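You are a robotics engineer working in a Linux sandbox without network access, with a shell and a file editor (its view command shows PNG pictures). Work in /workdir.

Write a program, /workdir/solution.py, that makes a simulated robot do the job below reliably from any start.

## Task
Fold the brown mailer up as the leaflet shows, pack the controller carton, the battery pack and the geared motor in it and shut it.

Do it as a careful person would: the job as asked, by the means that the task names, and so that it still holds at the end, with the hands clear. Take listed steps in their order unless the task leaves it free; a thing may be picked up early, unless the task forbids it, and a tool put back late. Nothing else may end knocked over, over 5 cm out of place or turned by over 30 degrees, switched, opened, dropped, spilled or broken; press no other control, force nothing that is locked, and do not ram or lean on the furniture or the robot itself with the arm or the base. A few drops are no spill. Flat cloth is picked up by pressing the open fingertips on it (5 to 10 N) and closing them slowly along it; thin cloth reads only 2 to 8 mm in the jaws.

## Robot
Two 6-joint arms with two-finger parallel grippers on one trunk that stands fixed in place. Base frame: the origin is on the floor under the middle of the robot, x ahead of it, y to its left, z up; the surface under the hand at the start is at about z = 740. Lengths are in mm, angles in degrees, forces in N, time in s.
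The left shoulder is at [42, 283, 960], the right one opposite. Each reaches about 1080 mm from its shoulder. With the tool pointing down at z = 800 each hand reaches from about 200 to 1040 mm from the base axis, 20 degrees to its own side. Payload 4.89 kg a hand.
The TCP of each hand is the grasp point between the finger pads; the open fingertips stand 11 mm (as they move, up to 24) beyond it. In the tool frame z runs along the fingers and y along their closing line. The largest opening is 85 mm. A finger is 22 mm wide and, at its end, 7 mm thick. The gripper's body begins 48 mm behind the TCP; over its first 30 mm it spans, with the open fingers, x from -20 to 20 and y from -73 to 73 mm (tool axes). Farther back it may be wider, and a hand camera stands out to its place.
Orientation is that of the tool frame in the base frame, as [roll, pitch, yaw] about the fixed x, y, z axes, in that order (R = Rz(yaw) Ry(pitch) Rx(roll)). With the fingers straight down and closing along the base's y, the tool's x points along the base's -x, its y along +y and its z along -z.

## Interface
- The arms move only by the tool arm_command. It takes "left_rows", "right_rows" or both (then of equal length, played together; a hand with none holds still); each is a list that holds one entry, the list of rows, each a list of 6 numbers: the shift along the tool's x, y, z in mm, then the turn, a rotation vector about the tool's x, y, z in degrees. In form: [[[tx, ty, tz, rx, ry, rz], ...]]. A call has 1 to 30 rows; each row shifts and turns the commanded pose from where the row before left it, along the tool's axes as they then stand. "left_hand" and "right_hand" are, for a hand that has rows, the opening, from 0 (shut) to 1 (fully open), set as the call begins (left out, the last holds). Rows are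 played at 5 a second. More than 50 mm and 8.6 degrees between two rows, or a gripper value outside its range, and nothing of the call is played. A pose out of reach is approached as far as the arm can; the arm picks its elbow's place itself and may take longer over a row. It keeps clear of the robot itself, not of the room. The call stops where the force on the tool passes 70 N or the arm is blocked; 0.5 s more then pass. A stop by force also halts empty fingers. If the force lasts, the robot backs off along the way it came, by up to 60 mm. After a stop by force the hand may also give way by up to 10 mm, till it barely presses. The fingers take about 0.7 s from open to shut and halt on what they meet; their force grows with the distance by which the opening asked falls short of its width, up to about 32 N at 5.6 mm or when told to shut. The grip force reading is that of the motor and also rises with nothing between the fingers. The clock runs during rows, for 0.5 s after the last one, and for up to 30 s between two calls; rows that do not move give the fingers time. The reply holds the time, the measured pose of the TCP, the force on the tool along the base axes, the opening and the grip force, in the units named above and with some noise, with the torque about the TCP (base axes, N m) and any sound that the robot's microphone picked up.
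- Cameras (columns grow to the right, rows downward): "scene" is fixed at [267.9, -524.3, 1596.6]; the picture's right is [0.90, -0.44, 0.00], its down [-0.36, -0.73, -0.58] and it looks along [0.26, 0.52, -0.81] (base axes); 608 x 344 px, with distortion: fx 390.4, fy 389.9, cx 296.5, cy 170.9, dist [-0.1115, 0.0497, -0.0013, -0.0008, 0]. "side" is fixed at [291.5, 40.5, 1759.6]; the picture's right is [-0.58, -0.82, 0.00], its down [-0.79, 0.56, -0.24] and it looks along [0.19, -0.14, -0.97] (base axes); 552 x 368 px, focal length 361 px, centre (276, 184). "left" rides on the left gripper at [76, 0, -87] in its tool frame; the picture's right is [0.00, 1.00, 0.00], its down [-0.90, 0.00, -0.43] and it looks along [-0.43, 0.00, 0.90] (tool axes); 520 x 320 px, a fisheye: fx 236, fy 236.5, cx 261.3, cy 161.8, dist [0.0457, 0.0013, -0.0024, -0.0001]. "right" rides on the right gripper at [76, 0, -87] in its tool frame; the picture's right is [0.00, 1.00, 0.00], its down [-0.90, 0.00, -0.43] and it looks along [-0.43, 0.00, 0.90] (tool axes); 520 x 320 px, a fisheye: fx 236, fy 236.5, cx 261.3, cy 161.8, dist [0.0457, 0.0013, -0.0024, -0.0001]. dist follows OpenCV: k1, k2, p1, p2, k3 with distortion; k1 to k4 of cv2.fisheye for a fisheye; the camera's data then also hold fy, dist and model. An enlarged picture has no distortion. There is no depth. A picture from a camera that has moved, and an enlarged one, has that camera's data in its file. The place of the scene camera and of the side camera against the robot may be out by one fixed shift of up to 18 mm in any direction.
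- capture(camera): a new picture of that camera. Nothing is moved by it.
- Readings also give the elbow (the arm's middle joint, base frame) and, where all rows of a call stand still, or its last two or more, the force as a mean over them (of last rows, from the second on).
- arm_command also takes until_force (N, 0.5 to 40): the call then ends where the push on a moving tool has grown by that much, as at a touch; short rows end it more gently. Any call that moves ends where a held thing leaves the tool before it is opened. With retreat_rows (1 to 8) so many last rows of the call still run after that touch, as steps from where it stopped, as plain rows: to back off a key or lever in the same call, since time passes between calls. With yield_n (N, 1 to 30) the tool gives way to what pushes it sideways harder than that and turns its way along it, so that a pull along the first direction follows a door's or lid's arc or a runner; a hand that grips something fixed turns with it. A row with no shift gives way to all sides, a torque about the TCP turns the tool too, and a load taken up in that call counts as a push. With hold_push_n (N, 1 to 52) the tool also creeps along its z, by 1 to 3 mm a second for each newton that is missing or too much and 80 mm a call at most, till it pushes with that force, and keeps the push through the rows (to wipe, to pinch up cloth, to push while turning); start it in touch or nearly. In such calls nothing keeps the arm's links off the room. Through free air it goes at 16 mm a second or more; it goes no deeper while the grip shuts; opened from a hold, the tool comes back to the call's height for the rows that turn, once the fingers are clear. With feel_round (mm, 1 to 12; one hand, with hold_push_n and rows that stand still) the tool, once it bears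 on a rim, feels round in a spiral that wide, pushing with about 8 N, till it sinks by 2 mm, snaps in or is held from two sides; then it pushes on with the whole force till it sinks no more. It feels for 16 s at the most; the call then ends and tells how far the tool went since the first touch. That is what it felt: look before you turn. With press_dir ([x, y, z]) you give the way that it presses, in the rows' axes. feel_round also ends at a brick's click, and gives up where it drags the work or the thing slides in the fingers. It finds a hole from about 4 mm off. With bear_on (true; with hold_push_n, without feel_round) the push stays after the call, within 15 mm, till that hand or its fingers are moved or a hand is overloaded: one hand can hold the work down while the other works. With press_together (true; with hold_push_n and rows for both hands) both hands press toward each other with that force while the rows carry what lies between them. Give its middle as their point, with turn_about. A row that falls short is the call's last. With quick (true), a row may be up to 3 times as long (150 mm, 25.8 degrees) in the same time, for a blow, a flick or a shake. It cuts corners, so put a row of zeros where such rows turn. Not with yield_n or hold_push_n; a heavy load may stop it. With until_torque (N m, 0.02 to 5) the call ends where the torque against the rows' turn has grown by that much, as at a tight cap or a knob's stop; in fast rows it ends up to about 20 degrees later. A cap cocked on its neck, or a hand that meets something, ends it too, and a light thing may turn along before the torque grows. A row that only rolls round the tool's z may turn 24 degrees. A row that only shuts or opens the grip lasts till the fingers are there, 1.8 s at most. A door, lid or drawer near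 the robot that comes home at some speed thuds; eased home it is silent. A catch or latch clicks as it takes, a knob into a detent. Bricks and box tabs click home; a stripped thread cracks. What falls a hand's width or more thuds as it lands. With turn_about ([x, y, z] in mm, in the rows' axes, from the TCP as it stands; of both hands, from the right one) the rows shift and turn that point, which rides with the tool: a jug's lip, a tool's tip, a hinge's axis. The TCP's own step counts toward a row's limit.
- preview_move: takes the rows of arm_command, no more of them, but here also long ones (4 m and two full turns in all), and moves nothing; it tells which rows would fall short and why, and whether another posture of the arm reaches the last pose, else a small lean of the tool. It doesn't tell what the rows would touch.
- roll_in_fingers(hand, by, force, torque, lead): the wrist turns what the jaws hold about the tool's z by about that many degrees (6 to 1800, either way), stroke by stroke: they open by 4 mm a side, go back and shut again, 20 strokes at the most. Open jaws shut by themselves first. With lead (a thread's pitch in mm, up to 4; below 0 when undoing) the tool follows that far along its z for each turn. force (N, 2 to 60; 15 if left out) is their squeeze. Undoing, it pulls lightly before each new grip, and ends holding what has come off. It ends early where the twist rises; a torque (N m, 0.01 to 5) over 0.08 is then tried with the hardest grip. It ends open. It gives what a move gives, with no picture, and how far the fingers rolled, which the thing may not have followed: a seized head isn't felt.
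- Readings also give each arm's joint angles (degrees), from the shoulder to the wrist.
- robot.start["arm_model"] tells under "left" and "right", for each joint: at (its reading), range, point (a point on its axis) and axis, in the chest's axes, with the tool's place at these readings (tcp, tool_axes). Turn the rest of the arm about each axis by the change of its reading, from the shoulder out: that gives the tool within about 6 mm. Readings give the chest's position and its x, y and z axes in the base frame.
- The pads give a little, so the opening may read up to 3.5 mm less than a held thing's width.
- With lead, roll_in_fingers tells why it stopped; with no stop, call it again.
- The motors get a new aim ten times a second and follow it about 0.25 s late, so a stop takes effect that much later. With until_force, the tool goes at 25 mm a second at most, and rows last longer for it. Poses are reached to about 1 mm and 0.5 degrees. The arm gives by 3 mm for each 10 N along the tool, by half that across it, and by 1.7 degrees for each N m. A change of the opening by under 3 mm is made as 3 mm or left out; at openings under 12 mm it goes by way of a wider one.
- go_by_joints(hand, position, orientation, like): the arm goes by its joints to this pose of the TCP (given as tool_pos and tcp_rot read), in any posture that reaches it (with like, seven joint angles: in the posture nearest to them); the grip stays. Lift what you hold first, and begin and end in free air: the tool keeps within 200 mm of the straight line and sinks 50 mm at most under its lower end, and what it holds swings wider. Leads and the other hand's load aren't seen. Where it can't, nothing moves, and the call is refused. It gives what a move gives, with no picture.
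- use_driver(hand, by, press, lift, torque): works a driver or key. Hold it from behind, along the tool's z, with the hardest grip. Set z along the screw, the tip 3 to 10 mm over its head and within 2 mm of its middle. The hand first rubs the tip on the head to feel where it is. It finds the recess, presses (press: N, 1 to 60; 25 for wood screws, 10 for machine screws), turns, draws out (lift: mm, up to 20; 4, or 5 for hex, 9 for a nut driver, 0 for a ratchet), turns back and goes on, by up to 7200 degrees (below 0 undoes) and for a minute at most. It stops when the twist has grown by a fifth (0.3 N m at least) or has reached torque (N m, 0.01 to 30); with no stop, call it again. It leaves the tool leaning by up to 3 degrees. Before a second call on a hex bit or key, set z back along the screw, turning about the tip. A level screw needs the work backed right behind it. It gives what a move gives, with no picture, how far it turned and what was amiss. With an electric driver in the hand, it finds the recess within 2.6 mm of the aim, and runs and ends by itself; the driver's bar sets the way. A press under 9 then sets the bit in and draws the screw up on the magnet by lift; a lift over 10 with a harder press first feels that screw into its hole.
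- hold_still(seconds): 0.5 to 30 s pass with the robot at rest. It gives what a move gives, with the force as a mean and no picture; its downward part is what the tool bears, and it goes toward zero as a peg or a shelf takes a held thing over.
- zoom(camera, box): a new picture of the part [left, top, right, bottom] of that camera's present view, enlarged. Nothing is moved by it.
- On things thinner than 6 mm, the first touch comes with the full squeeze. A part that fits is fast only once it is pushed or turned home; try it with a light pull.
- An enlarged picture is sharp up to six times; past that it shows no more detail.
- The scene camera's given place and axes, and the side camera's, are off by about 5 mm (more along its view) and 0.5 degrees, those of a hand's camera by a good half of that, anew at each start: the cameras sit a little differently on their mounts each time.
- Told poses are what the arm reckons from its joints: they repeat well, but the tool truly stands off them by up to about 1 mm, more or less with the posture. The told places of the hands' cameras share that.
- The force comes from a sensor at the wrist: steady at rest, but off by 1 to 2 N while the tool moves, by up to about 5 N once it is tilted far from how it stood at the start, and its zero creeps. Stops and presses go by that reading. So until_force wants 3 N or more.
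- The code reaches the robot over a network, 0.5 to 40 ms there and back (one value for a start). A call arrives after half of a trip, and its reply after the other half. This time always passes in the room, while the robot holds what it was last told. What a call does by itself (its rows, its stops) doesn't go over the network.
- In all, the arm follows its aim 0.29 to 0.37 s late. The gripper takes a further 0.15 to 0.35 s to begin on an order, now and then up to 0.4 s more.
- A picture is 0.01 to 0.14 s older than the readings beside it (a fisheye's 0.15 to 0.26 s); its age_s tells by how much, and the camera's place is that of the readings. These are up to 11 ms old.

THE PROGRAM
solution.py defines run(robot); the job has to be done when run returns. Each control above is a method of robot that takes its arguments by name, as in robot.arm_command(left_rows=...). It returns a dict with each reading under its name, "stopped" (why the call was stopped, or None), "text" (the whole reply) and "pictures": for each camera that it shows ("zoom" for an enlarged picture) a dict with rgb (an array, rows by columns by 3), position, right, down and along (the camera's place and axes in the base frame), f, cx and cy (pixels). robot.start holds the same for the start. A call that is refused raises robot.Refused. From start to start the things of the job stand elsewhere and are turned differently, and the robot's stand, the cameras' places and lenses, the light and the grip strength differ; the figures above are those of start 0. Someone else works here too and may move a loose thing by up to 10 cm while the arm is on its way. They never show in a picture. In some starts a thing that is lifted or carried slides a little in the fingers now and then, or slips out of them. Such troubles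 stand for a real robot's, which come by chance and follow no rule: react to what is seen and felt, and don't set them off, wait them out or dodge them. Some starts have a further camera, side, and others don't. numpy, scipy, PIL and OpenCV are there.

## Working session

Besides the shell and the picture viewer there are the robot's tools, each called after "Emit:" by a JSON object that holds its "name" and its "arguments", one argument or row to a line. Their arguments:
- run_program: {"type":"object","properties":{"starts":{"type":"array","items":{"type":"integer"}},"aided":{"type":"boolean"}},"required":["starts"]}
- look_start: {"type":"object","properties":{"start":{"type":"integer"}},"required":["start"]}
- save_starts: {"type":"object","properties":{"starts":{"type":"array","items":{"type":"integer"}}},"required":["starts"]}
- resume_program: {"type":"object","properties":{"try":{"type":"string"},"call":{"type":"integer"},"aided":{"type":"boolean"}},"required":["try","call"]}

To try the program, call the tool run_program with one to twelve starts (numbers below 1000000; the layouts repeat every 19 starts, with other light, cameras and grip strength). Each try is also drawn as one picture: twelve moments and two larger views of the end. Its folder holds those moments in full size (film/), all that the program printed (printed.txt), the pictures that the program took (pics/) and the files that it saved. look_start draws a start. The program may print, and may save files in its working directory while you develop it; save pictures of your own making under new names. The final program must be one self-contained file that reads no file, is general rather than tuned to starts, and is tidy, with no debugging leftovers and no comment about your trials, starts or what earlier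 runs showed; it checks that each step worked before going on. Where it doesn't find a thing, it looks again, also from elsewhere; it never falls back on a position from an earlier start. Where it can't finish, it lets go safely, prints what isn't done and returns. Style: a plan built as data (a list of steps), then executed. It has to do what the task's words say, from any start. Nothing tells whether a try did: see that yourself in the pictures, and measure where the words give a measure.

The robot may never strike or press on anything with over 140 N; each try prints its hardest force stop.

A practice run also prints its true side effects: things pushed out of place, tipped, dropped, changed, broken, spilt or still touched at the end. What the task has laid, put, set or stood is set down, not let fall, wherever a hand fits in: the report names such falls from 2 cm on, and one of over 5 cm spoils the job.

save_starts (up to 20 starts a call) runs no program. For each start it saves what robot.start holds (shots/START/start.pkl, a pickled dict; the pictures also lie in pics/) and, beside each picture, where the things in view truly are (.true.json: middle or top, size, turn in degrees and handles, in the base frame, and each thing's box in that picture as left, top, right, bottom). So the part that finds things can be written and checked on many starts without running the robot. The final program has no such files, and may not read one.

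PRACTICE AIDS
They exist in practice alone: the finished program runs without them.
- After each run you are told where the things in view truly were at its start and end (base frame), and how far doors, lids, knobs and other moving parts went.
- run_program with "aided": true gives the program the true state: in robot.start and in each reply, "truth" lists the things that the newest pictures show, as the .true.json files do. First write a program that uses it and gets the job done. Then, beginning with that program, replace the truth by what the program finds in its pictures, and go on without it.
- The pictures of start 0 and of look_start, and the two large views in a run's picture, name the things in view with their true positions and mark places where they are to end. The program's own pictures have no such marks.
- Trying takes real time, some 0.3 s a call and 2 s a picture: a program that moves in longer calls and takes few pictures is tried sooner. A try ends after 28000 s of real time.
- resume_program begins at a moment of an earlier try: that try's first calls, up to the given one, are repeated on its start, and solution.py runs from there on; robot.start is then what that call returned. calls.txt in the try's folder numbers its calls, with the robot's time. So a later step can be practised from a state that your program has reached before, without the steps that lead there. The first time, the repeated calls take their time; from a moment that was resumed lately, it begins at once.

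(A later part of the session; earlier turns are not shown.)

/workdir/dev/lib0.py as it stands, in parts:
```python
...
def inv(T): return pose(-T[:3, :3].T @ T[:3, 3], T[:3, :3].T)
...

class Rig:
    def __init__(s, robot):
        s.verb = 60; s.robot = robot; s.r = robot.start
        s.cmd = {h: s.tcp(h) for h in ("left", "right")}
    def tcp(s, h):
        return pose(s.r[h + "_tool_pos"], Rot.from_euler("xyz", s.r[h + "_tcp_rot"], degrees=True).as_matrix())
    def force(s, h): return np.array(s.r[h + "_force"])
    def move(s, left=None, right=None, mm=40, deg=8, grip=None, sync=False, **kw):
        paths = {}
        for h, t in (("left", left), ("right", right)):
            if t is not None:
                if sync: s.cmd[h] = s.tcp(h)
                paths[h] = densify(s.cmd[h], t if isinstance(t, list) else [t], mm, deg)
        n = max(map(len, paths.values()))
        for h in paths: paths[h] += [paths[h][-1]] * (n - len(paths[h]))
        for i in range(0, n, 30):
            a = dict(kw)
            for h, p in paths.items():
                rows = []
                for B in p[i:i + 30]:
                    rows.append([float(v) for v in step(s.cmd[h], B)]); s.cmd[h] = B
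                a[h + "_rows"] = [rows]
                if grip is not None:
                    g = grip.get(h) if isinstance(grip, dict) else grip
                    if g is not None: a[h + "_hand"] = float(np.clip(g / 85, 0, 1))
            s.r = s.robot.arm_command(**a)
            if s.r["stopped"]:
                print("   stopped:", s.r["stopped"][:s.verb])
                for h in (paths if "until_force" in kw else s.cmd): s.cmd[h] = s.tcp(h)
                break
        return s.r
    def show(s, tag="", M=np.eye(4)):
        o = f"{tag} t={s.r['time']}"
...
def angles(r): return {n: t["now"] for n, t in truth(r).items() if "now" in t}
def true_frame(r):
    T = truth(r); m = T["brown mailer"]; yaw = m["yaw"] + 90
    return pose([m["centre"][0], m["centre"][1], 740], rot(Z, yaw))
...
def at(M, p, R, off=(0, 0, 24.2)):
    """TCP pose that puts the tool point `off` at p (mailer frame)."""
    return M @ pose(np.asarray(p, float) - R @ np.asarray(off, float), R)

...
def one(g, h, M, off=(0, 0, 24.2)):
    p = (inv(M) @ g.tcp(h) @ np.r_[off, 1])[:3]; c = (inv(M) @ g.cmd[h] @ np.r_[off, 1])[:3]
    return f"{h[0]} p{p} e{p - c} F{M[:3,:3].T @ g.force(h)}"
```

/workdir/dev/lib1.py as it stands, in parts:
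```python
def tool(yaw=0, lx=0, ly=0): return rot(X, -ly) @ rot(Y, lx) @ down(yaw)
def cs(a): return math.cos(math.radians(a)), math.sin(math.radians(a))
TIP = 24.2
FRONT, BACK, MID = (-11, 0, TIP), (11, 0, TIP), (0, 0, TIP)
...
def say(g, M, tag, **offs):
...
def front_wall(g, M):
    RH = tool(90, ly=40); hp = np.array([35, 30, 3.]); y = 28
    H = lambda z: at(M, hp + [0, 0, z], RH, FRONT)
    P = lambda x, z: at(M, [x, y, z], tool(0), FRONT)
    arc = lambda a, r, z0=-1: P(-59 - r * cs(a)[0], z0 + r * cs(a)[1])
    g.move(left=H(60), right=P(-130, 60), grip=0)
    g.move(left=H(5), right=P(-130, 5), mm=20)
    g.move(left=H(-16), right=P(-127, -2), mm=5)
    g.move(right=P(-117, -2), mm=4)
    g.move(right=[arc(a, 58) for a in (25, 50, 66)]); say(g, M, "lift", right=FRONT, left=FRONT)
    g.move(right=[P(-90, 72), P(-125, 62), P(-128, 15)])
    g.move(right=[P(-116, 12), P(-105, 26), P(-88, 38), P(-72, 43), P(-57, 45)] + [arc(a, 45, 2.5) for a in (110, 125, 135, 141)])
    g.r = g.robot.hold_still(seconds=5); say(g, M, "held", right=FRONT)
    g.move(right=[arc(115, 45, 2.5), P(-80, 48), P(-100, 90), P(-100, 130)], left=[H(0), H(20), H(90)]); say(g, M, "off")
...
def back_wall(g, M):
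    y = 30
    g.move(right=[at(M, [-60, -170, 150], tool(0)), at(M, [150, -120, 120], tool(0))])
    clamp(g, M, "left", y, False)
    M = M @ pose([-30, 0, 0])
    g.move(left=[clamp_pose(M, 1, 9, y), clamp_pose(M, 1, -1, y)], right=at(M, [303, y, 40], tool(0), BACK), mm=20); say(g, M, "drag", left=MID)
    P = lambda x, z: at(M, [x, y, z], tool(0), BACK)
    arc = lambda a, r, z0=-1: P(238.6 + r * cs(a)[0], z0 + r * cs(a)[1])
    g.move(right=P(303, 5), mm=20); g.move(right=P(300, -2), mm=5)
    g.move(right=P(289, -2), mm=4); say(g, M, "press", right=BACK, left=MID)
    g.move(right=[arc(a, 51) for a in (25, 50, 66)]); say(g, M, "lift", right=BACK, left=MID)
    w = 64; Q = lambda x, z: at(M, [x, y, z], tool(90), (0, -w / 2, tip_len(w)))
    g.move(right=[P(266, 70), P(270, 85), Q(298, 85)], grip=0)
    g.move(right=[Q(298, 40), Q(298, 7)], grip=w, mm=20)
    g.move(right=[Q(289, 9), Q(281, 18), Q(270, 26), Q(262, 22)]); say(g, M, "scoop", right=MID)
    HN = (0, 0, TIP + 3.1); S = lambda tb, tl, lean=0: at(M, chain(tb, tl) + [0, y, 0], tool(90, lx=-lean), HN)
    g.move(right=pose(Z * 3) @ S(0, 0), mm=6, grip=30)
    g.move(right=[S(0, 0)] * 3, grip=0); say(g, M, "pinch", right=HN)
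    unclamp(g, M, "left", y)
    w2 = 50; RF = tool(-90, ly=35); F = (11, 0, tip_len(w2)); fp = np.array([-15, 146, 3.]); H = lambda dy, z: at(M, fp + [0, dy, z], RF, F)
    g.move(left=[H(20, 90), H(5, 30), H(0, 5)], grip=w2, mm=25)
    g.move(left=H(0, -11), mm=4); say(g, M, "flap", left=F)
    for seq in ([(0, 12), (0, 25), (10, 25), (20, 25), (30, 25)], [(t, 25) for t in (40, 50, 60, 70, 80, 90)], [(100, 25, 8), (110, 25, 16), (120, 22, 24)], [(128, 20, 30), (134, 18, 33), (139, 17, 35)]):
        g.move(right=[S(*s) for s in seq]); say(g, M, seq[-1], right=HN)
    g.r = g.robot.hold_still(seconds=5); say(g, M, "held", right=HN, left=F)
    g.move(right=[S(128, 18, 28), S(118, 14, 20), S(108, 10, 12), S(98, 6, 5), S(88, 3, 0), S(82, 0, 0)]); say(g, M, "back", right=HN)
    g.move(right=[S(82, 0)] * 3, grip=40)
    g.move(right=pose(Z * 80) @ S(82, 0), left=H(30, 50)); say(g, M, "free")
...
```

Emit:
{"name": "run_program", "arguments": {
  "starts": [15],
  "aided": true
}}

```text
start 15: the program ran to its end; ended at 132 s after 97 calls; force stops 17, the hardest at 70 N; side effects: none; picture: runs/017_start15/film.png
truly, at the start (base frame, mm): brown mailer middle [401.0, -99.0, 741.0], turned -88.0 degrees; controller carton middle [532.0, -337.0, 749.0], turned 23.0 degrees; brown mailer inside top [405.0, -98.0, 743.0], turned -88.0 degrees; battery pack middle [644.0, 274.0, 749.0], turned 14.0 degrees; geared motor middle [453.0, 297.0, 749.0], turned 12.0 degrees; brown mailer right lid wing middle [587.0, -198.0, 741.0], turned to 0.0 degrees (shut 90.0, open 0.0); leaflet middle [833.0, -112.0, 873.0], turned -94.0 degrees; brown mailer right back ear middle [496.0, -211.0, 741.0], turned to 0.0 degrees (shut 90.0, open 0.0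); brown mailer tuck flap middle [669.0, -89.0, 741.0], turned to -0.0 degrees (shut 90.0, open 0.0); brown mailer lid middle [583.0, -92.0, 741.0], turned to -0.0 degrees (shut 90.0, open 0.0); brown mailer right inner wall middle [409.0, -296.0, 741.0], turned to 0.0 degrees (shut 90.0, open 0.0); brown mailer right wall top middle [408.0, -260.0, 741.0], turned to 0.0 degrees (shut 90.0, open 0.0); brown mailer right outer wall middle [406.0, -224.0, 741.0], turned to -0.0 degrees (shut 90.0, open 0.0); brown mailer back wall middle [493.0, -95.0, 741.0], turned to -0.0 degrees (shut 90.0, open 0.0); brown mailer left lid wing middle [579.0, 14.0, 741.0], turned to 0.0 degrees (shut 90.0, open 0.0); brown mailer left back ear middle [487.0, 21.0, 741.0], turned to 0.0 degrees (shut 90.0, open 0.0)
truly, at the end (base frame, mm): brown mailer middle [407.0, -111.0, 741.0], turned -88.0 degrees; controller carton middle [535.0, -339.0, 749.0], turned 26.0 degrees; brown mailer inside top [411.0, -111.0, 743.0], turned -88.0 degrees; battery pack middle [644.0, 274.0, 749.0], turned 14.0 degrees; geared motor middle [453.0, 297.0, 749.0], turned 12.0 degrees; brown mailer front wall middle [317.0, -115.0, 749.0], turned to 12.7 degrees (shut 90.0, open 0.0); brown mailer back wall middle [499.0, -107.0, 742.0], turned to 0.0 degrees (shut 90.0, open 0.0); brown mailer left front ear middle [313.0, 1.0, 748.0], turned to 0.0 degrees (shut 90.0, open 0.0); brown mailer left outer wall middle [402.0, 15.0, 742.0], turned to 0.1 degrees (shut 90.0, open 0.0); brown mailer left back ear middle [492.0, 9.0, 742.0], turned to 1.2 degrees (shut 90.0, open 0.0); brown mailer left wall top middle [400.0, 50.0, 742.0], turned to -0.1 degrees (shut 90.0, open 0.0); brown mailer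 lid middle [588.0, -104.0, 742.0], turned to -0.0 degrees (shut 90.0, open 0.0); brown mailer right front ear middle [323.0, -231.0, 748.0], turned to 0.3 degrees (shut 90.0, open 0.0); brown mailer right back ear middle [502.0, -224.0, 742.0], turned to 0.5 degrees (shut 90.0, open 0.0); brown mailer right outer wall middle [412.0, -237.0, 742.0], turned to 0.0 degrees (shut 90.0, open 0.0); brown mailer left lid wing middle [585.0, 2.0, 742.0], turned to 0.2 degrees (shut 90.0, open 0.0)
truly, parts that move: brown mailer right lid wing turns from 90 (shut) to 0 (open) degrees: 0 at the start, 0 to 0 on the way, 0 at the end; brown mailer right back ear turns from 90 (shut) to 0 (open) degrees: 0 at the start, 0 to 0.5 on the way, 0.5 at the end; brown mailer tuck flap turns from 90 (shut) to 0 (open) degrees: -0 at the start, -0 to -0 on the way, -0 at the end; brown mailer lid turns from 90 (shut) to 0 (open) degrees: -0 at the start, -0.1 to -0 on the way, -0 at the end; brown mailer right inner wall turns from 90 (shut) to 0 (open) degrees: 0 at the start, 0 to 0 on the way, 0 at the end; brown mailer right wall top turns from 90 (shut) to 0 (open) degrees: 0 at the start, 0 to 0 on the way, 0 at the end; brown mailer right outer wall turns from 90 (shut) to 0 (open) degrees: -0 at the start, -0 to 0.2 on the way, 0 at the end; brown mailer back wall turns from 90 (shut) to 0 (open) degrees: -0 at the start, -0 to 0.1 on the way, 0 at the end
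   stopped: stopped in row 2 (left hand): th
   stopped: stopped in row 2 (left hand): th
   stopped: stopped in row 2 (left hand): th
   stopped: stopped in row 3 (right hand): t
   stopped: stopped in row 2 (left hand): th
a [(36, True, 5, 0), (40, True, 5, 0), (39, True, 4, 1), (3, False, 3, 3), (38, True, 5, 1)]
   stopped: stopped in row 3 (right hand): t
   stopped: stopped in row 4 (right hand): t
   stopped: stopped in row 3 (right hand): t
   stopped: stopped in row 2 (left hand): th
   stopped: stopped in row 4 (right hand): t
corner [(38, False, 3, 6), (5, False, 10, 5), (2, False, 6, 5), (34, True, 3, 5), (1, False, 9, 5)]
   stopped: stopped in row 3 (right hand): t
   stopped: stopped in row 3 (right hand): t
   stopped: stopped in row 3 (right hand): t
light [(2, False, 6, 6), (3, False, 5, 6), (25, False, 3, 10), (25, False, 2, 12), (2, False, 5, 12)]
   stopped: stopped in row 3 (right hand): t
   stopped: stopped in row 3 (right hand): t
   stopped: stopped in row 3 (right hand): t
   stopped: stopped in row 3 (right hand): t
x-lean [(3, False, 4, 12), (3, False, 4, 12), (2, False, 5, 12), (38, False, 1, 13), (3, False, 3, 13)]
```

```bash
cd /workdir/dev; cat > e9.py <<'EOF'
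def run(robot):
    g = Rig(robot); M = true_frame(g.r); g.verb = 0
    for tag, R, off in (("vert", tool(0), MID), ("x15", tool(0, lx=-15), BACK), ("y10", tool(0, ly=-10), MID)):
        P = lambda z: at(M, [150, -200, z], R, off)
        g.move(right=P(40), grip=0); g.move(right=P(8))
        for d, mm, uf in ((-1, 3.4, None), (-2, 3.4, None), (-2, 3.4, 20), (-2, 1, None), (-2, 1, 10), (-5, 1, None), (-5, 3.4, None))[:7 if tag == "vert" else 7]:
            if tag != "vert" and (d, mm, uf) not in ((-2, 3.4, 20), (-5, 3.4, None)): continue
            g.move(right=P(d), mm=mm, **({"until_force": uf} if uf else {}))
            print(tag, d, mm, uf, (g.r["stopped"] or "")[:70], one(g, "right", M, off))
            g.move(right=P(8))
    print(g.r["text"])
EOF
sed -i 's/print("   stopped:", s.r\["stopped"\]\[:s.verb\])/if s.verb: print("   stopped:", s.r["stopped"][:s.verb])/' lib0.py
cat lib0.py lib1.py e9.py > ../solution.py
```

```text
(no output)
```

Emit:
{"name": "run_program", "arguments": {
  "starts": [15],
  "aided": true
}}

```text
start 15: the program ran to its end; ended at 35 s after 28 calls; force stops 0; side effects: km controller is still touched; picture: runs/018_start15/film.png
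truly, at the start (base frame, mm): brown mailer middle [401.0, -99.0, 741.0], turned -88.0 degrees; controller carton middle [532.0, -337.0, 749.0], turned 23.0 degrees; brown mailer inside top [405.0, -98.0, 743.0], turned -88.0 degrees; battery pack middle [644.0, 274.0, 749.0], turned 14.0 degrees; geared motor middle [453.0, 297.0, 749.0], turned 12.0 degrees; brown mailer right lid wing middle [587.0, -198.0, 741.0], turned to 0.0 degrees (shut 90.0, open 0.0); leaflet middle [833.0, -112.0, 873.0], turned -94.0 degrees; brown mailer right back ear middle [496.0, -211.0, 741.0], turned to 0.0 degrees (shut 90.0, open 0.0); brown mailer tuck flap middle [669.0, -89.0, 741.0], turned to -0.0 degrees (shut 90.0, open 0.0); brown mailer lid middle [583.0, -92.0, 741.0], turned to -0.0 degrees (shut 90.0, open 0.0); brown mailer right inner wall middle [409.0, -296.0, 741.0], turned to 0.0 degrees (shut 90.0, open 0.0); brown mailer right wall top middle [408.0, -260.0, 741.0], turned to 0.0 degrees (shut 90.0, open 0.0); brown mailer right outer wall middle [406.0, -224.0, 741.0], turned to -0.0 degrees (shut 90.0, open 0.0); brown mailer back wall middle [493.0, -95.0, 741.0], turned to -0.0 degrees (shut 90.0, open 0.0); brown mailer left lid wing middle [579.0, 14.0, 741.0], turned to 0.0 degrees (shut 90.0, open 0.0); brown mailer left back ear middle [487.0, 21.0, 741.0], turned to 0.0 degrees (shut 90.0, open 0.0)
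truly, at the end (base frame, mm): brown mailer middle [401.0, -99.0, 741.0], turned -88.0 degrees; controller carton middle [531.0, -339.0, 749.0], turned 24.0 degrees; brown mailer inside top [405.0, -98.0, 743.0], turned -88.0 degrees; battery pack middle [644.0, 274.0, 749.0], turned 14.0 degrees; geared motor middle [453.0, 297.0, 749.0], turned 12.0 degrees; brown mailer right lid wing middle [587.0, -198.0, 741.0], turned to 0.0 degrees (shut 90.0, open 0.0); brown mailer right back ear middle [496.0, -211.0, 741.0], turned to 0.0 degrees (shut 90.0, open 0.0); brown mailer right inner wall middle [409.0, -296.0, 741.0], turned to 0.0 degrees (shut 90.0, open 0.0); brown mailer right wall top middle [408.0, -260.0, 741.0], turned to 0.0 degrees (shut 90.0, open 0.0); brown mailer right outer wall middle [406.0, -224.0, 741.0], turned to -0.0 degrees (shut 90.0, open 0.0); brown mailer lid middle [583.0, -92.0, 741.0], turned to -0.0 degrees (shut 90.0, open 0.0); brown mailer back wall middle [493.0, -95.0, 741.0], turned to -0.0 degrees (shut 90.0, open 0.0); brown mailer tuck flap middle [669.0, -89.0, 741.0], turned to -0.0 degrees (shut 90.0, open 0.0); brown mailer right front ear middle [316.0, -218.0, 741.0], turned to -0.0 degrees (shut 90.0, open 0.0); brown mailer left lid wing middle [579.0, 14.0, 741.0], turned to 0.0 degrees (shut 90.0, open 0.0); brown mailer front wall middle [310.0, -102.0, 741.0], turned to 0.0 degrees (shut 90.0, open 0.0)
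truly, parts that move: brown mailer right lid wing turns from 90 (shut) to 0 (open) degrees: 0 at the start, 0 to 0 on the way, 0 at the end; brown mailer right back ear turns from 90 (shut) to 0 (open) degrees: 0 at the start, 0 to 0 on the way, 0 at the end; brown mailer tuck flap turns from 90 (shut) to 0 (open) degrees: -0 at the start, -0 to -0 on the way, -0 at the end; brown mailer lid turns from 90 (shut) to 0 (open) degrees: -0 at the start, -0 to -0 on the way, -0 at the end; brown mailer right inner wall turns from 90 (shut) to 0 (open) degrees: 0 at the start, 0 to 0 on the way, 0 at the end; brown mailer right wall top turns from 90 (shut) to 0 (open) degrees: 0 at the start, 0 to 0 on the way, 0 at the end; brown mailer right outer wall turns from 90 (shut) to 0 (open) degrees: -0 at the start, -0 to -0 on the way, -0 at the end; brown mailer back wall turns from 90 (shut) to 0 (open) degrees: -0 at the start, -0 to -0 on the way, -0 at the end
vert -1 3.4 None  r p[ 151.  -199.8   10.8] e[ 1.   0.2 11.8] F[-3.7  2.  31.6]
vert -2 3.4 None  r p[ 151.6 -200.2   11.1] e[ 1.6 -0.2 13.1] F[-3.3  0.7 33.5]
vert -2 3.4 20 stopped in row 3 (right hand): the force on the tool changed by as muc r p[ 151.8 -200.8   11.8] e[0. 0. 0.] F[0.7 0.5 5.7]
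vert -2 1 None  r p[ 151.6 -199.9   10.9] e[ 1.6  0.1 12.9] F[-0.8  1.  36.1]
vert -2 1 10 stopped in row 6 (right hand): the force on the tool changed by as muc r p[ 150.1 -199.8   11.8] e[0. 0. 0.] F[1.  0.1 4.8]
vert -5 1 None  r p[ 150.9 -199.7   10.6] e[ 0.9  0.3 15.6] F[-2.4  2.  45. ]
vert -5 3.4 None  r p[ 151.  -199.8   10.9] e[ 1.   0.2 15.9] F[-0.4  1.7 40.4]
x15 -2 3.4 20  r p[ 148.3 -199.5   -0.2] e[-1.7  0.5  1.8] F[-0.4 -0.4  6.3]
x15 -5 3.4 None  r p[ 148.  -199.5   -0.3] e[-2.   0.5  4.7] F[-0.8 -1.1 12.5]
y10 -2 3.4 20 stopped in row 3 (right hand): the force on the tool changed by as muc r p[ 150.2 -200.2   13.5] e[0. 0. 0.] F[-0.4  0.   4.7]
y10 -5 3.4 None  r p[ 150.6 -200.2   12.4] e[ 0.6 -0.2 17.4] F[-5.4  0.8 49.7]
time: 34.9
left_tool_pos: [646.3, 264.3, 1076.8]
left_tcp_rot: [180.0, 0.0, -179.9]
left_force: [0.1, 0.4, -0.5]
left_ft_torque: [-0.08, 0.0, 0.0]
left_gripper_width: 85.2
left_grip_force: 0.1
left_joint angles: [2.1, 14.1, 0.0, 83.7, 97.8, 90.0, 2.2]
left_elbow: [163.0, 409.0, 1372.1]
right_tool_pos: [558.6, -297.9, 776.6]
right_tcp_rot: [170.2, 0.5, -178.0]
right_force: [0.6, -0.3, 17.8]
right_ft_torque: [-0.18, 0.03, -0.02]
right_gripper_width: 0.0
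right_grip_force: 17.5
right_joint angles: [-6.2, 24.4, 0.0, 123.0, 146.4, 80.2, -8.4]
right_elbow: [234.9, -432.1, 1347.1]
right joints allow a turn about the tool's z of: [180.0, -160.0]
chest position: [-0.2, 0.1, 960.0]
chest axes: [[1.0, 0.0, 0.0003], [0.0, 1.0, -0.0002], [-0.0003, 0.0002, 1.0]]
```

```bash
cd /workdir/dev; cat > e9.py <<'EOF'
def run(robot):
    g = Rig(robot); M = true_frame(g.r); g.verb = 0
    hp = np.array([35, 30, 3.]); y = 28
    P = lambda x, z: at(M, [x, y, z], tool(0), FRONT)
    arc = lambda a, r, z0=-1: P(-59 - r * cs(a)[0], z0 + r * cs(a)[1])
    g.move(left=at(M, hp + [0, 0, 60], tool(90, ly=40), FRONT), right=P(-130, 60), grip=0)
    H = lambda x, z: at(M, hp + [x, 0, z], tool(90, ly=40), FRONT)
    for k in range(5):
        M = true_frame(g.r)
        for tag, kw in (("near", dict(left=H(0, 8), right=P(-129, 8), mm=20)), ("hold", dict(left=H(0, -16), mm=4)), ("down", dict(right=P(-127, -2), mm=4)), ("press", dict(right=P(-117, -2), mm=4)), ("lift", dict(right=[arc(a, 58) for a in (25, 30, 30, 14)] + [P(-135, 14)]))):
            g.move(**kw)
            if g.r["stopped"]: say(g, M, f"{k} {tag} {g.r['stopped'][11:30]}", left=FRONT, right=FRONT); break
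        else: print(k, "ok", angles(g.r)["front wall"])
        g.move(left=H(0, 8), right=P(-135, 25))
    robot.capture(camera="right")
EOF
cat lib0.py lib1.py e9.py > ../solution.py
```

```text
(no output)
```

Emit:
{"name": "run_program", "arguments": {
  "starts": [34,6],
  "aided": true
}}

```text
start 34: the program ran to its end; ended at 41 s after 31 calls; force stops 4, the hardest at 70 N; side effects: none; picture: runs/019_start34/film.png
truly, at the start (base frame, mm): brown mailer middle [401.0, -99.0, 741.0], turned -88.0 degrees; controller carton middle [532.0, -337.0, 749.0], turned 23.0 degrees; brown mailer inside top [405.0, -99.0, 743.0], turned -88.0 degrees; battery pack middle [644.0, 273.0, 749.0], turned 14.0 degrees; geared motor middle [453.0, 297.0, 749.0], turned 12.0 degrees; brown mailer right back ear middle [496.0, -212.0, 741.0], turned to 0.0 degrees (shut 90.0, open 0.0); brown mailer right lid wing middle [587.0, -198.0, 741.0], turned to 0.0 degrees (shut 90.0, open 0.0); brown mailer back wall middle [493.0, -95.0, 741.0], turned to -0.0 degrees (shut 90.0, open 0.0); brown mailer lid middle [583.0, -92.0, 741.0], turned to -0.0 degrees (shut 90.0, open 0.0); brown mailer right outer wall middle [406.0, -225.0, 741.0], turned to -0.0 degrees (shut 90.0, open 0.0); brown mailer right wall top middle [407.0, -260.0, 741.0], turned to 0.0 degrees (shut 90.0, open 0.0); brown mailer right inner wall middle [409.0, -296.0, 741.0], turned to 0.0 degrees (shut 90.0, open 0.0); brown mailer tuck flap middle [669.0, -89.0, 741.0], turned to -0.0 degrees (shut 90.0, open 0.0); brown mailer left inner wall middle [394.0, 98.0, 741.0], turned to 0.0 degrees (shut 90.0, open 0.0); brown mailer left lid wing middle [579.0, 14.0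, 741.0], turned to 0.0 degrees (shut 90.0, open 0.0); brown mailer left back ear middle [487.0, 21.0, 741.0], turned to 0.0 degrees (shut 90.0, open 0.0)
truly, at the end (base frame, mm): brown mailer middle [415.0, -100.0, 741.0], turned -87.0 degrees; controller carton middle [532.0, -337.0, 749.0], turned 23.0 degrees; brown mailer inside top [419.0, -100.0, 743.0], turned -87.0 degrees; battery pack middle [644.0, 273.0, 749.0], turned 14.0 degrees; geared motor middle [453.0, 297.0, 749.0], turned 12.0 degrees; brown mailer front wall middle [324.0, -104.0, 745.0], turned to 6.1 degrees (shut 90.0, open 0.0); brown mailer back wall middle [507.0, -96.0, 742.0], turned to 0.0 degrees (shut 90.0, open 0.0); brown mailer left outer wall middle [409.0, 26.0, 742.0], turned to 0.4 degrees (shut 90.0, open 0.0); brown mailer left back ear middle [500.0, 20.0, 742.0], turned to 0.1 degrees (shut 90.0, open 0.0); brown mailer left front ear middle [320.0, 12.0, 745.0], turned to 0.0 degrees (shut 90.0, open 0.0); brown mailer left wall top middle [408.0, 62.0, 742.0], turned to -0.1 degrees (shut 90.0, open 0.0); brown mailer lid middle [596.0, -92.0, 742.0], turned to -0.0 degrees (shut 90.0, open 0.0); brown mailer right front ear middle [331.0, -220.0, 745.0], turned to 0.3 degrees (shut 90.0, open 0.0); brown mailer left lid wing middle [592.0, 14.0, 742.0], turned to 0.0 degrees (shut 90.0, open 0.0); brown mailer left inner wall middle [406.0, 97.0, 742.0], turned to -0.2 degrees (shut 90.0, open 0.0); brown mailer right back ear middle [511.0, -212.0, 742.0], turned to 0.4 degrees (shut 90.0, open 0.0)
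truly, parts that move: brown mailer right back ear turns from 90 (shut) to 0 (open) degrees: 0 at the start, 0 to 0.4 on the way, 0.4 at the end; brown mailer right lid wing turns from 90 (shut) to 0 (open) degrees: 0 at the start, 0 to 0 on the way, 0 at the end; brown mailer back wall turns from 90 (shut) to 0 (open) degrees: -0 at the start, -0 to 0.1 on the way, 0 at the end; brown mailer lid turns from 90 (shut) to 0 (open) degrees: -0 at the start, -0.1 to -0 on the way, -0 at the end; brown mailer right outer wall turns from 90 (shut) to 0 (open) degrees: -0 at the start, -0 to 0.2 on the way, 0.2 at the end; brown mailer right wall top turns from 90 (shut) to 0 (open) degrees: 0 at the start, 0 to 0 on the way, 0 at the end; brown mailer right inner wall turns from 90 (shut) to 0 (open) degrees: 0 at the start, 0 to 0 on the way, 0 at the end; brown mailer tuck flap turns from 90 (shut) to 0 (open) degrees: -0 at the start, -0 to -0 on the way, -0 at the end
10 0 lift row 2 (left hand):  l(36,30,3) e[0 0 0] F[0 0 2] w0 r(-122,27,-0) e[0 0 0] F[-1  0  1] w0 |  @3,-0,1,0 t0
18 1 lift row 2 (left hand):  l(39,30,3) e[0 0 0] F[0 1 5] w0 r(-121,28,0) e[0 0 0] F[0 0 0] w0 |  @5,-0,1,0 t0
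25 2 lift row 2 (left hand):  l(36,29,3) e[0 0 0] F[1 2 6] w0 r(-122,28,1) e[0 0 0] F[0 1 0] w0 |  @3,-0,1,0 t0
3 ok 6.2
40 4 press row 3 (right hand): l(34,29,3) e[0 0 0] F[-2 -2  3] w0 r(-123,28,-0) e[0 0 0] F[-2  1  2] w0 | fw=6 @0,-0,1,-0 t0

start 6: the program ran to its end; ended at 38 s after 31 calls; force stops 5, the hardest at 70 N; side effects: none; picture: runs/019_start6/film.png
truly, at the start (base frame, mm): brown mailer middle [403.0, -55.0, 741.0], turned -74.0 degrees; controller carton middle [661.0, -280.0, 749.0], turned 69.0 degrees; brown mailer inside top [407.0, -54.0, 743.0], turned -74.0 degrees; battery pack middle [556.0, 349.0, 749.0], turned -87.0 degrees; geared motor middle [498.0, 256.0, 749.0], turned -46.0 degrees; brown mailer right lid wing middle [608.0, -106.0, 741.0], turned to 0.0 degrees (shut 90.0, open 0.0); brown mailer right back ear middle [522.0, -141.0, 741.0], turned to 0.0 degrees (shut 90.0, open 0.0); brown mailer lid middle [577.0, -4.0, 741.0], turned to -0.0 degrees (shut 90.0, open 0.0); brown mailer right wall top middle [449.0, -210.0, 741.0], turned to 0.0 degrees (shut 90.0, open 0.0); brown mailer right outer wall middle [438.0, -176.0, 741.0], turned to -0.0 degrees (shut 90.0, open 0.0); brown mailer back wall middle [491.0, -29.0, 741.0], turned to -0.0 degrees (shut 90.0, open 0.0); brown mailer right inner wall middle [458.0, -244.0, 741.0], turned to 0.0 degrees (shut 90.0, open 0.0); brown mailer tuck flap middle [660.0, 20.0, 741.0], turned to -0.0 degrees (shut 90.0, open 0.0); leaflet middle [842.0, -5.0, 873.0], turned -90.0 degrees; brown mailer left lid wing middle [548.0, 98.0, 741.0], turned to 0.0 degrees (shut 90.0, open 0.0); brown mailer right front ear middle [349.0, -192.0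, 741.0], turned to -0.0 degrees (shut 90.0, open 0.0)
truly, at the end (base frame, mm): brown mailer middle [418.0, -53.0, 742.0], turned -73.0 degrees; controller carton middle [661.0, -280.0, 749.0], turned 69.0 degrees; brown mailer inside top [422.0, -52.0, 743.0], turned -73.0 degrees; battery pack middle [556.0, 349.0, 749.0], turned -87.0 degrees; geared motor middle [498.0, 256.0, 749.0], turned -46.0 degrees; brown mailer front wall middle [331.0, -79.0, 746.0], turned to 7.5 degrees (shut 90.0, open 0.0); brown mailer back wall middle [506.0, -27.0, 742.0], turned to 0.0 degrees (shut 90.0, open 0.0); brown mailer left outer wall middle [382.0, 67.0, 742.0], turned to 0.6 degrees (shut 90.0, open 0.0); brown mailer left back ear middle [471.0, 84.0, 742.0], turned to 1.4 degrees (shut 90.0, open 0.0); brown mailer left front ear middle [299.0, 32.0, 746.0], turned to 0.0 degrees (shut 90.0, open 0.0); brown mailer left wall top middle [372.0, 102.0, 742.0], turned to -0.1 degrees (shut 90.0, open 0.0); brown mailer lid middle [592.0, -2.0, 742.0], turned to -0.0 degrees (shut 90.0, open 0.0); brown mailer right front ear middle [365.0, -190.0, 746.0], turned to 0.3 degrees (shut 90.0, open 0.0); brown mailer right back ear middle [538.0, -139.0, 742.0], turned to 0.5 degrees (shut 90.0, open 0.0); brown mailer left inner wall middle [362.0, 136.0, 742.0], turned to -0.1 degrees (shut 90.0, open 0.0); brown mailer left lid wing middle [562.0, 100.0, 742.0], turned to 0.0 degrees (shut 90.0, open 0.0)
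truly, parts that move: brown mailer right lid wing turns from 90 (shut) to 0 (open) degrees: 0 at the start, 0 to 0 on the way, 0 at the end; brown mailer right back ear turns from 90 (shut) to 0 (open) degrees: 0 at the start, 0 to 0.5 on the way, 0.5 at the end; brown mailer lid turns from 90 (shut) to 0 (open) degrees: -0 at the start, -0.2 to -0 on the way, -0 at the end; brown mailer right wall top turns from 90 (shut) to 0 (open) degrees: 0 at the start, 0 to 0 on the way, 0 at the end; brown mailer right outer wall turns from 90 (shut) to 0 (open) degrees: -0 at the start, -0 to 0.2 on the way, 0.2 at the end; brown mailer back wall turns from 90 (shut) to 0 (open) degrees: -0 at the start, -0 to 0.1 on the way, 0 at the end; brown mailer right inner wall turns from 90 (shut) to 0 (open) degrees: 0 at the start, 0 to 0 on the way, 0 at the end; brown mailer tuck flap turns from 90 (shut) to 0 (open) degrees: -0 at the start, -0 to -0 on the way, -0 at the end
10 0 lift row 2 (left hand):  l(37,31,3) e[0 0 0] F[1 2 5] w0 r(-123,27,0) e[0 0 0] F[1 0 0] w0 |  @4,-0,2,0 t0
16 1 press row 3 (right hand): l(35,30,3) e[0 0 0] F[0 1 4] w0 r(-124,28,-0) e[0 0 0] F[-2  1  2] w0 |  @1,-0,1,0 t0
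22 2 lift row 2 (left hand):  l(37,30,3) e[0 0 0] F[1 2 6] w0 r(-123,28,0) e[0 0 0] F[0 0 1] w0 |  @5,-1,1,0 t0
30 3 lift row 3 (left hand):  l(37,31,3) e[0 0 0] F[1 4 7] w0 r(-120,28,9) e[0 0 0] F[ 1  0 -1] w0 |  @5,-0,1,1 t0
4 ok 7.5
```

```bash
cd /workdir/dev; cat > e9.py <<'EOF'
def run(robot):
    g = Rig(robot); M = true_frame(g.r); g.verb = 0
    hp = np.array([35, 30, 3.]); y = 28
    g.move(left=at(M, hp + [0, 0, 60], tool(90, ly=40), FRONT), right=at(M, [-130, y, 60], tool(0), FRONT), grip=0)
    H = lambda x, z: at(M, hp + [x, 0, z], tool(90, ly=40), FRONT)
    for v, R, off, hold, r0, r1, z0 in (("A", tool(0), FRONT, -16, 60.5, 62, -1), ("B", tool(10), (-11, -5, TIP), -16, 60.5, 62, -1), ("C", tool(0, lx=2), FRONT, -11, 60.5, 62, -1), ("D", tool(0, lx=-2), FRONT, -16, 59, 61, 0)):
      P = lambda x, z: at(M, [x, y, z], R, off)
      arc = lambda a, r: P(-59 - r * cs(a)[0], z0 + r * cs(a)[1])
      for k in range(3):
        M = true_frame(g.r); f = 0
        for tag, kw in (("near", dict(left=H(0, 8), right=P(-129, 8), mm=20)), ("hold", dict(left=H(0, hold), right=P(-127, z0), mm=4)), ("press", dict(right=P(-59 - r0, z0), mm=2)), ("lift", dict(right=[arc(24, r1), arc(28, r0), arc(12, r0), P(-135, 14)]))):
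            g.move(**kw)
            if tag == "press": f = (M[:3, :3].T @ g.force("right")).round(), np.linalg.norm(g.force("left")).round()
            if g.r["stopped"]: print(v, tag, g.r['stopped'][11:30], f); break
        else: print(v, "ok", f, angles(g.r)["front wall"], (inv(M) @ true_frame(g.r))[0, 3].round())
        g.move(left=H(0, 8), right=P(-135, 25))
EOF
cat lib0.py lib1.py e9.py > ../solution.py
```

```text
(no output)
```

Emit:
{"name": "run_program", "arguments": {
  "starts": [6],
  "aided": true
}}

```text
start 6: the program ran to its end; ended at 80 s after 60 calls; force stops 1, the hardest at 70 N; side effects: none; picture: runs/020_start6/film.png
truly, at the start (base frame, mm): brown mailer middle [403.0, -55.0, 741.0], turned -74.0 degrees; controller carton middle [661.0, -280.0, 749.0], turned 69.0 degrees; brown mailer inside top [407.0, -54.0, 743.0], turned -74.0 degrees; battery pack middle [556.0, 349.0, 749.0], turned -87.0 degrees; geared motor middle [498.0, 256.0, 749.0], turned -46.0 degrees; brown mailer right lid wing middle [608.0, -106.0, 741.0], turned to 0.0 degrees (shut 90.0, open 0.0); brown mailer right back ear middle [522.0, -141.0, 741.0], turned to 0.0 degrees (shut 90.0, open 0.0); brown mailer lid middle [577.0, -4.0, 741.0], turned to -0.0 degrees (shut 90.0, open 0.0); brown mailer right wall top middle [449.0, -210.0, 741.0], turned to 0.0 degrees (shut 90.0, open 0.0); brown mailer right outer wall middle [438.0, -176.0, 741.0], turned to -0.0 degrees (shut 90.0, open 0.0); brown mailer back wall middle [491.0, -29.0, 741.0], turned to -0.0 degrees (shut 90.0, open 0.0); brown mailer right inner wall middle [458.0, -244.0, 741.0], turned to 0.0 degrees (shut 90.0, open 0.0); brown mailer tuck flap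 middle [660.0, 20.0, 741.0], turned to -0.0 degrees (shut 90.0, open 0.0); leaflet middle [842.0, -5.0, 873.0], turned -90.0 degrees; brown mailer left lid wing middle [548.0, 98.0, 741.0], turned to 0.0 degrees (shut 90.0, open 0.0); brown mailer right front ear middle [349.0, -192.0, 741.0], turned to -0.0 degrees (shut 90.0, open 0.0)
truly, at the end (base frame, mm): brown mailer middle [406.0, -55.0, 741.0], turned -74.0 degrees; controller carton middle [661.0, -280.0, 749.0], turned 69.0 degrees; brown mailer inside top [409.0, -53.0, 743.0], turned -74.0 degrees; battery pack middle [556.0, 349.0, 749.0], turned -87.0 degrees; geared motor middle [498.0, 256.0, 749.0], turned -46.0 degrees; brown mailer front wall middle [319.0, -80.0, 748.0], turned to 12.3 degrees (shut 90.0, open 0.0); brown mailer back wall middle [494.0, -29.0, 741.0], turned to 0.0 degrees (shut 90.0, open 0.0); brown mailer left outer wall middle [370.0, 66.0, 742.0], turned to 0.2 degrees (shut 90.0, open 0.0); brown mailer left back ear middle [460.0, 82.0, 742.0], turned to 0.1 degrees (shut 90.0, open 0.0); brown mailer left front ear middle [287.0, 32.0, 748.0], turned to 0.0 degrees (shut 90.0, open 0.0); brown mailer left wall top middle [360.0, 101.0, 742.0], turned to -0.0 degrees (shut 90.0, open 0.0); brown mailer lid middle [580.0, -4.0, 742.0], turned to 0.0 degrees (shut 90.0, open 0.0); brown mailer right front ear middle [352.0, -191.0, 748.0], turned to -0.0 degrees (shut 90.0, open 0.0); brown mailer left lid wing middle [551.0, 98.0, 742.0], turned to 0.0 degrees (shut 90.0, open 0.0); brown mailer right back ear middle [525.0, -141.0, 742.0], turned to 0.0 degrees (shut 90.0, open 0.0); brown mailer left inner wall middle [350.0, 135.0, 742.0], turned to -0.0 degrees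 (shut 90.0, open 0.0)
truly, parts that move: brown mailer right lid wing turns from 90 (shut) to 0 (open) degrees: 0 at the start, 0 to 0 on the way, 0 at the end; brown mailer right back ear turns from 90 (shut) to 0 (open) degrees: 0 at the start, 0 to 0 on the way, 0 at the end; brown mailer lid turns from 90 (shut) to 0 (open) degrees: -0 at the start, -0 to -0 on the way, 0 at the end; brown mailer right wall top turns from 90 (shut) to 0 (open) degrees: 0 at the start, 0 to 0 on the way, 0 at the end; brown mailer right outer wall turns from 90 (shut) to 0 (open) degrees: -0 at the start, -0 to -0 on the way, -0 at the end; brown mailer back wall turns from 90 (shut) to 0 (open) degrees: -0 at the start, -0 to -0 on the way, 0 at the end; brown mailer right inner wall turns from 90 (shut) to 0 (open) degrees: 0 at the start, 0 to 0 on the way, 0 at the end; brown mailer tuck flap turns from 90 (shut) to 0 (open) degrees: -0 at the start, -0 to -0 on the way, -0 at the end
A ok (array([-12.,   0.,   6.]), np.float64(43.0)) 5.9 1.0
A press row 4 (right hand): (array([-3., -0.,  9.]), np.float64(4.0))
A ok (array([-12.,   1.,   7.]), np.float64(46.0)) 7.5 0.0
B ok (array([-11.,  -1.,   6.]), np.float64(46.0)) 9.5 0.0
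B ok (array([-9.,  2.,  5.]), np.float64(45.0)) 9.7 0.0
B ok (array([-8.,  0.,  4.]), np.float64(49.0)) 10.3 0.0
C ok (array([-11.,   1.,   6.]), np.float64(32.0)) 10.8 0.0
C ok (array([-11.,   2.,   6.]), np.float64(32.0)) 11.2 1.0
C ok (array([-14.,  -1.,   7.]), np.float64(33.0)) 11.3 1.0
D ok (array([-14.,  -0.,   5.]), np.float64(46.0)) 11.9 0.0
D ok (array([-14.,  -0.,   6.]), np.float64(46.0)) 12.0 0.0
D ok (array([-14.,  -1.,   6.]), np.float64(45.0)) 12.3 1.0
```

```bash
cd /workdir/dev; python3 - <<'EOF'
s=open('lib1.py').read()
s=s.replace('''P = lambda x, z: at(M, [x, y, z], tool(0), FRONT)''','''P = lambda x, z: at(M, [x, y, z], tool(4, lx=2), FRONT)''')
s=s.replace('''    g.move(left=H(-16), right=P(-127, -2), mm=5)
    g.move(right=P(-117, -2), mm=4)
    g.move(right=[arc(a, 58) for a in (25, 50, 66)])''','''    g.move(left=H(-14), right=P(-127, -1), mm=4)
    g.move(right=P(-119.5, -1), mm=2)
    g.move(right=[arc(24, 62), arc(46, 61), arc(64, 60)])''')
s=s.replace('''    P = lambda x, z: at(M, [x, y, z], tool(0), BACK)''','''    P = lambda x, z: at(M, [x, y, z], tool(4, lx=-2), BACK)''')
s=s.replace('''g.move(right=P(300, -2), mm=5)
    g.move(right=P(289, -2), mm=4)''','''g.move(right=P(300, -1), mm=4)
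    g.move(right=P(290, -1), mm=2)''').replace("[arc(a, 51) for a in (25, 50, 66)]","[arc(24, 53), arc(46, 52), arc(64, 52)]")
open('lib1.py','w').write(s)
s=open('lib0.py').read()
s=s.replace('''                break
        return s.r''','''                if s.strict and "until_force" not in kw: raise SystemExit
                break
        return s.r''').replace("s.verb = 60;","s.verb = 60; s.strict = True;").replace("raise SystemExit","raise Halt")
s=s.replace("class Rig:","class Halt(Exception): pass\nclass Rig:")
s+='''
def run(robot):
    g = Rig(robot)
    try: main(g)
    except Halt: say(g, true_frame(g.r), "halt", left=MID, right=MID)
'''
open('lib0.py','w').write(s)
EOF
cat > e8.py <<'EOF'
def main(g):
    front_wall(g, true_frame(g.r))
    back_wall(g, true_frame(g.r))
EOF
cat lib0.py lib1.py e8.py > ../solution.py
```

```text
(no output)
```

Emit:
{"name": "run_program", "arguments": {
  "starts": [15],
  "aided": true
}}

```text
start 15: the program ran to its end; ended at 74 s after 35 calls; force stops 0; side effects: none; picture: runs/021_start15/film.png
truly, at the start (base frame, mm): brown mailer middle [401.0, -99.0, 741.0], turned -88.0 degrees; controller carton middle [532.0, -337.0, 749.0], turned 23.0 degrees; brown mailer inside top [405.0, -98.0, 743.0], turned -88.0 degrees; battery pack middle [644.0, 274.0, 749.0], turned 14.0 degrees; geared motor middle [453.0, 297.0, 749.0], turned 12.0 degrees; brown mailer right lid wing middle [587.0, -198.0, 741.0], turned to 0.0 degrees (shut 90.0, open 0.0); leaflet middle [833.0, -112.0, 873.0], turned -94.0 degrees; brown mailer right back ear middle [496.0, -211.0, 741.0], turned to 0.0 degrees (shut 90.0, open 0.0); brown mailer tuck flap middle [669.0, -89.0, 741.0], turned to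 -0.0 degrees (shut 90.0, open 0.0); brown mailer lid middle [583.0, -92.0, 741.0], turned to -0.0 degrees (shut 90.0, open 0.0); brown mailer right inner wall middle [409.0, -296.0, 741.0], turned to 0.0 degrees (shut 90.0, open 0.0); brown mailer right wall top middle [408.0, -260.0, 741.0], turned to 0.0 degrees (shut 90.0, open 0.0); brown mailer right outer wall middle [406.0, -224.0, 741.0], turned to -0.0 degrees (shut 90.0, open 0.0); brown mailer back wall middle [493.0, -95.0, 741.0], turned to -0.0 degrees (shut 90.0, open 0.0); brown mailer left lid wing middle [579.0, 14.0, 741.0], turned to 0.0 degrees (shut 90.0, open 0.0); brown mailer left back ear middle [487.0, 21.0, 741.0], turned to 0.0 degrees (shut 90.0, open 0.0)
truly, at the end (base frame, mm): brown mailer middle [395.0, -96.0, 742.0], turned -87.0 degrees; controller carton middle [532.0, -337.0, 749.0], turned 23.0 degrees; brown mailer inside top [399.0, -96.0, 743.0], turned -87.0 degrees; battery pack middle [644.0, 274.0, 749.0], turned 14.0 degrees; geared motor middle [453.0, 297.0, 749.0], turned 12.0 degrees; brown mailer left wall top middle [388.0, 66.0, 742.0], turned to 0.9 degrees (shut 90.0, open 0.0); brown mailer left inner wall middle [386.0, 101.0, 742.0], turned to -0.0 degrees (shut 90.0, open 0.0); brown mailer left outer wall middle [389.0, 30.0, 742.0], turned to -0.0 degrees (shut 90.0, open 0.0); brown mailer left front ear middle [300.0, 16.0, 745.0], turned to -0.5 degrees (shut 90.0, open 0.0); brown mailer left back ear middle [480.0, 24.0, 742.0], turned to 0.0 degrees (shut 90.0, open 0.0); brown mailer front wall middle [304.0, -100.0, 745.0], turned to 5.9 degrees (shut 90.0, open 0.0); brown mailer back wall middle [486.0, -92.0, 742.0], turned to 0.0 degrees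 (shut 90.0, open 0.0); brown mailer left lid wing middle [572.0, 18.0, 742.0], turned to 0.0 degrees (shut 90.0, open 0.0); brown mailer lid middle [576.0, -88.0, 742.0], turned to -0.0 degrees (shut 90.0, open 0.0); brown mailer right front ear middle [310.0, -216.0, 745.0], turned to 0.0 degrees (shut 90.0, open 0.0); brown mailer right outer wall middle [400.0, -222.0, 742.0], turned to 0.1 degrees (shut 90.0, open 0.0)
truly, parts that move: brown mailer right lid wing turns from 90 (shut) to 0 (open) degrees: 0 at the start, 0 to 0.1 on the way, 0.1 at the end; brown mailer right back ear turns from 90 (shut) to 0 (open) degrees: 0 at the start, 0 to 0.1 on the way, 0.1 at the end; brown mailer tuck flap turns from 90 (shut) to 0 (open) degrees: -0 at the start, -0 to 0.8 on the way, 0.8 at the end; brown mailer lid turns from 90 (shut) to 0 (open) degrees: -0 at the start, -0.4 to -0 on the way, -0 at the end; brown mailer right inner wall turns from 90 (shut) to 0 (open) degrees: 0 at the start, 0 to 0 on the way, 0 at the end; brown mailer right wall top turns from 90 (shut) to 0 (open) degrees: 0 at the start, -0.1 to 0 on the way, -0.1 at the end; brown mailer right outer wall turns from 90 (shut) to 0 (open) degrees: -0 at the start, -0 to 0.1 on the way, 0.1 at the end; brown mailer back wall turns from 90 (shut) to 0 (open) degrees: -0 at the start, -1.5 to 0.1 on the way, 0 at the end
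9 lift r(-86,28,53) e[0 0 0] F[0 1 0] w0 l(37,30,2) e[ 2  0 13] F[-1  3 30] w0 | fw=7 @3,-0,1,0 t0
18 held r(-24,29,31) e[0 1 1] F[0 0 0] w0 | fw=7 @3,-0,1,0 t0
20 off | fw=7 @3,-0,1,0 t0
32 clamp l(-60,30,9) e[-1  0  0] F[0 0 0] w0 | fw=7 @0,-0,1,0 t0
35 drag l(-59,30,5) e[0 0 6] F[-1  2 12] w0 | fw=2 @29,1,4,0 t2
39 press r(292,30,2) e[2 0 3] F[5 0 6] w0 l(-59,30,5) e[0 0 6] F[ 0  2 12] w0 |  @29,1,3,0 t1
40 lift r(262,29,46) e[ 1 -1  0] F[ 0  0 -1] w0 l(-59,30,5) e[0 0 6] F[ 0  2 12] w0 |  @29,1,3,0 t1
46 scoop r(230,30,16) e[0 0 0] F[1 0 0] w64 |  @29,1,3,0 t1
49 pinch r(239,29,2) e[ 0 -1  0] F[0 0 0] w0 |  @29,1,3,0 t1
57 flap l(-15,145,1) e[ 0 -1  9] F[-5 -2 26] w52 | fw=6 @21,1,2,1 t0
59 (30, 25) r(182,29,128) e[ 0 -1  0] F[1 1 0] w0 | fw=6 @21,1,2,1 t0
61 (90, 25) r(11,29,170) e[ 0 -1  0] F[1 0 0] w0 | fw=6 @21,1,2,1 t0
62 (120, 22, 24) r(-64,29,129) e[ 0 -1  1] F[ 2 -1 -2] w0 | fw=6 @21,1,2,1 t0
63 (139, 17, 35) r(-95,29,91) e[ 0 -1  0] F[ 3 -1 -2] w0 | fw=6 @21,1,2,1 t0
69 held r(-95,29,91) e[ 0 -1  1] F[ 3 -1 -1] w0 l(-15,145,1) e[ 0 -1  9] F[-5  0 26] w52 | fw=6 @21,1,2,1 t0
71 back r(84,29,179) e[ 0 -1  0] F[1 0 0] w0 | fw=6 @21,1,2,1 t0
   stopped: stopped in row 2 (left hand): the held thing left the tool; 
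74 halt l(-34,162,56) e[0 0 0] F[-1  1 -2] w49 r(64,24,263) e[0 0 0] F[1 0 0] w40 | fw=6 @0,0,2,-0 t0
```

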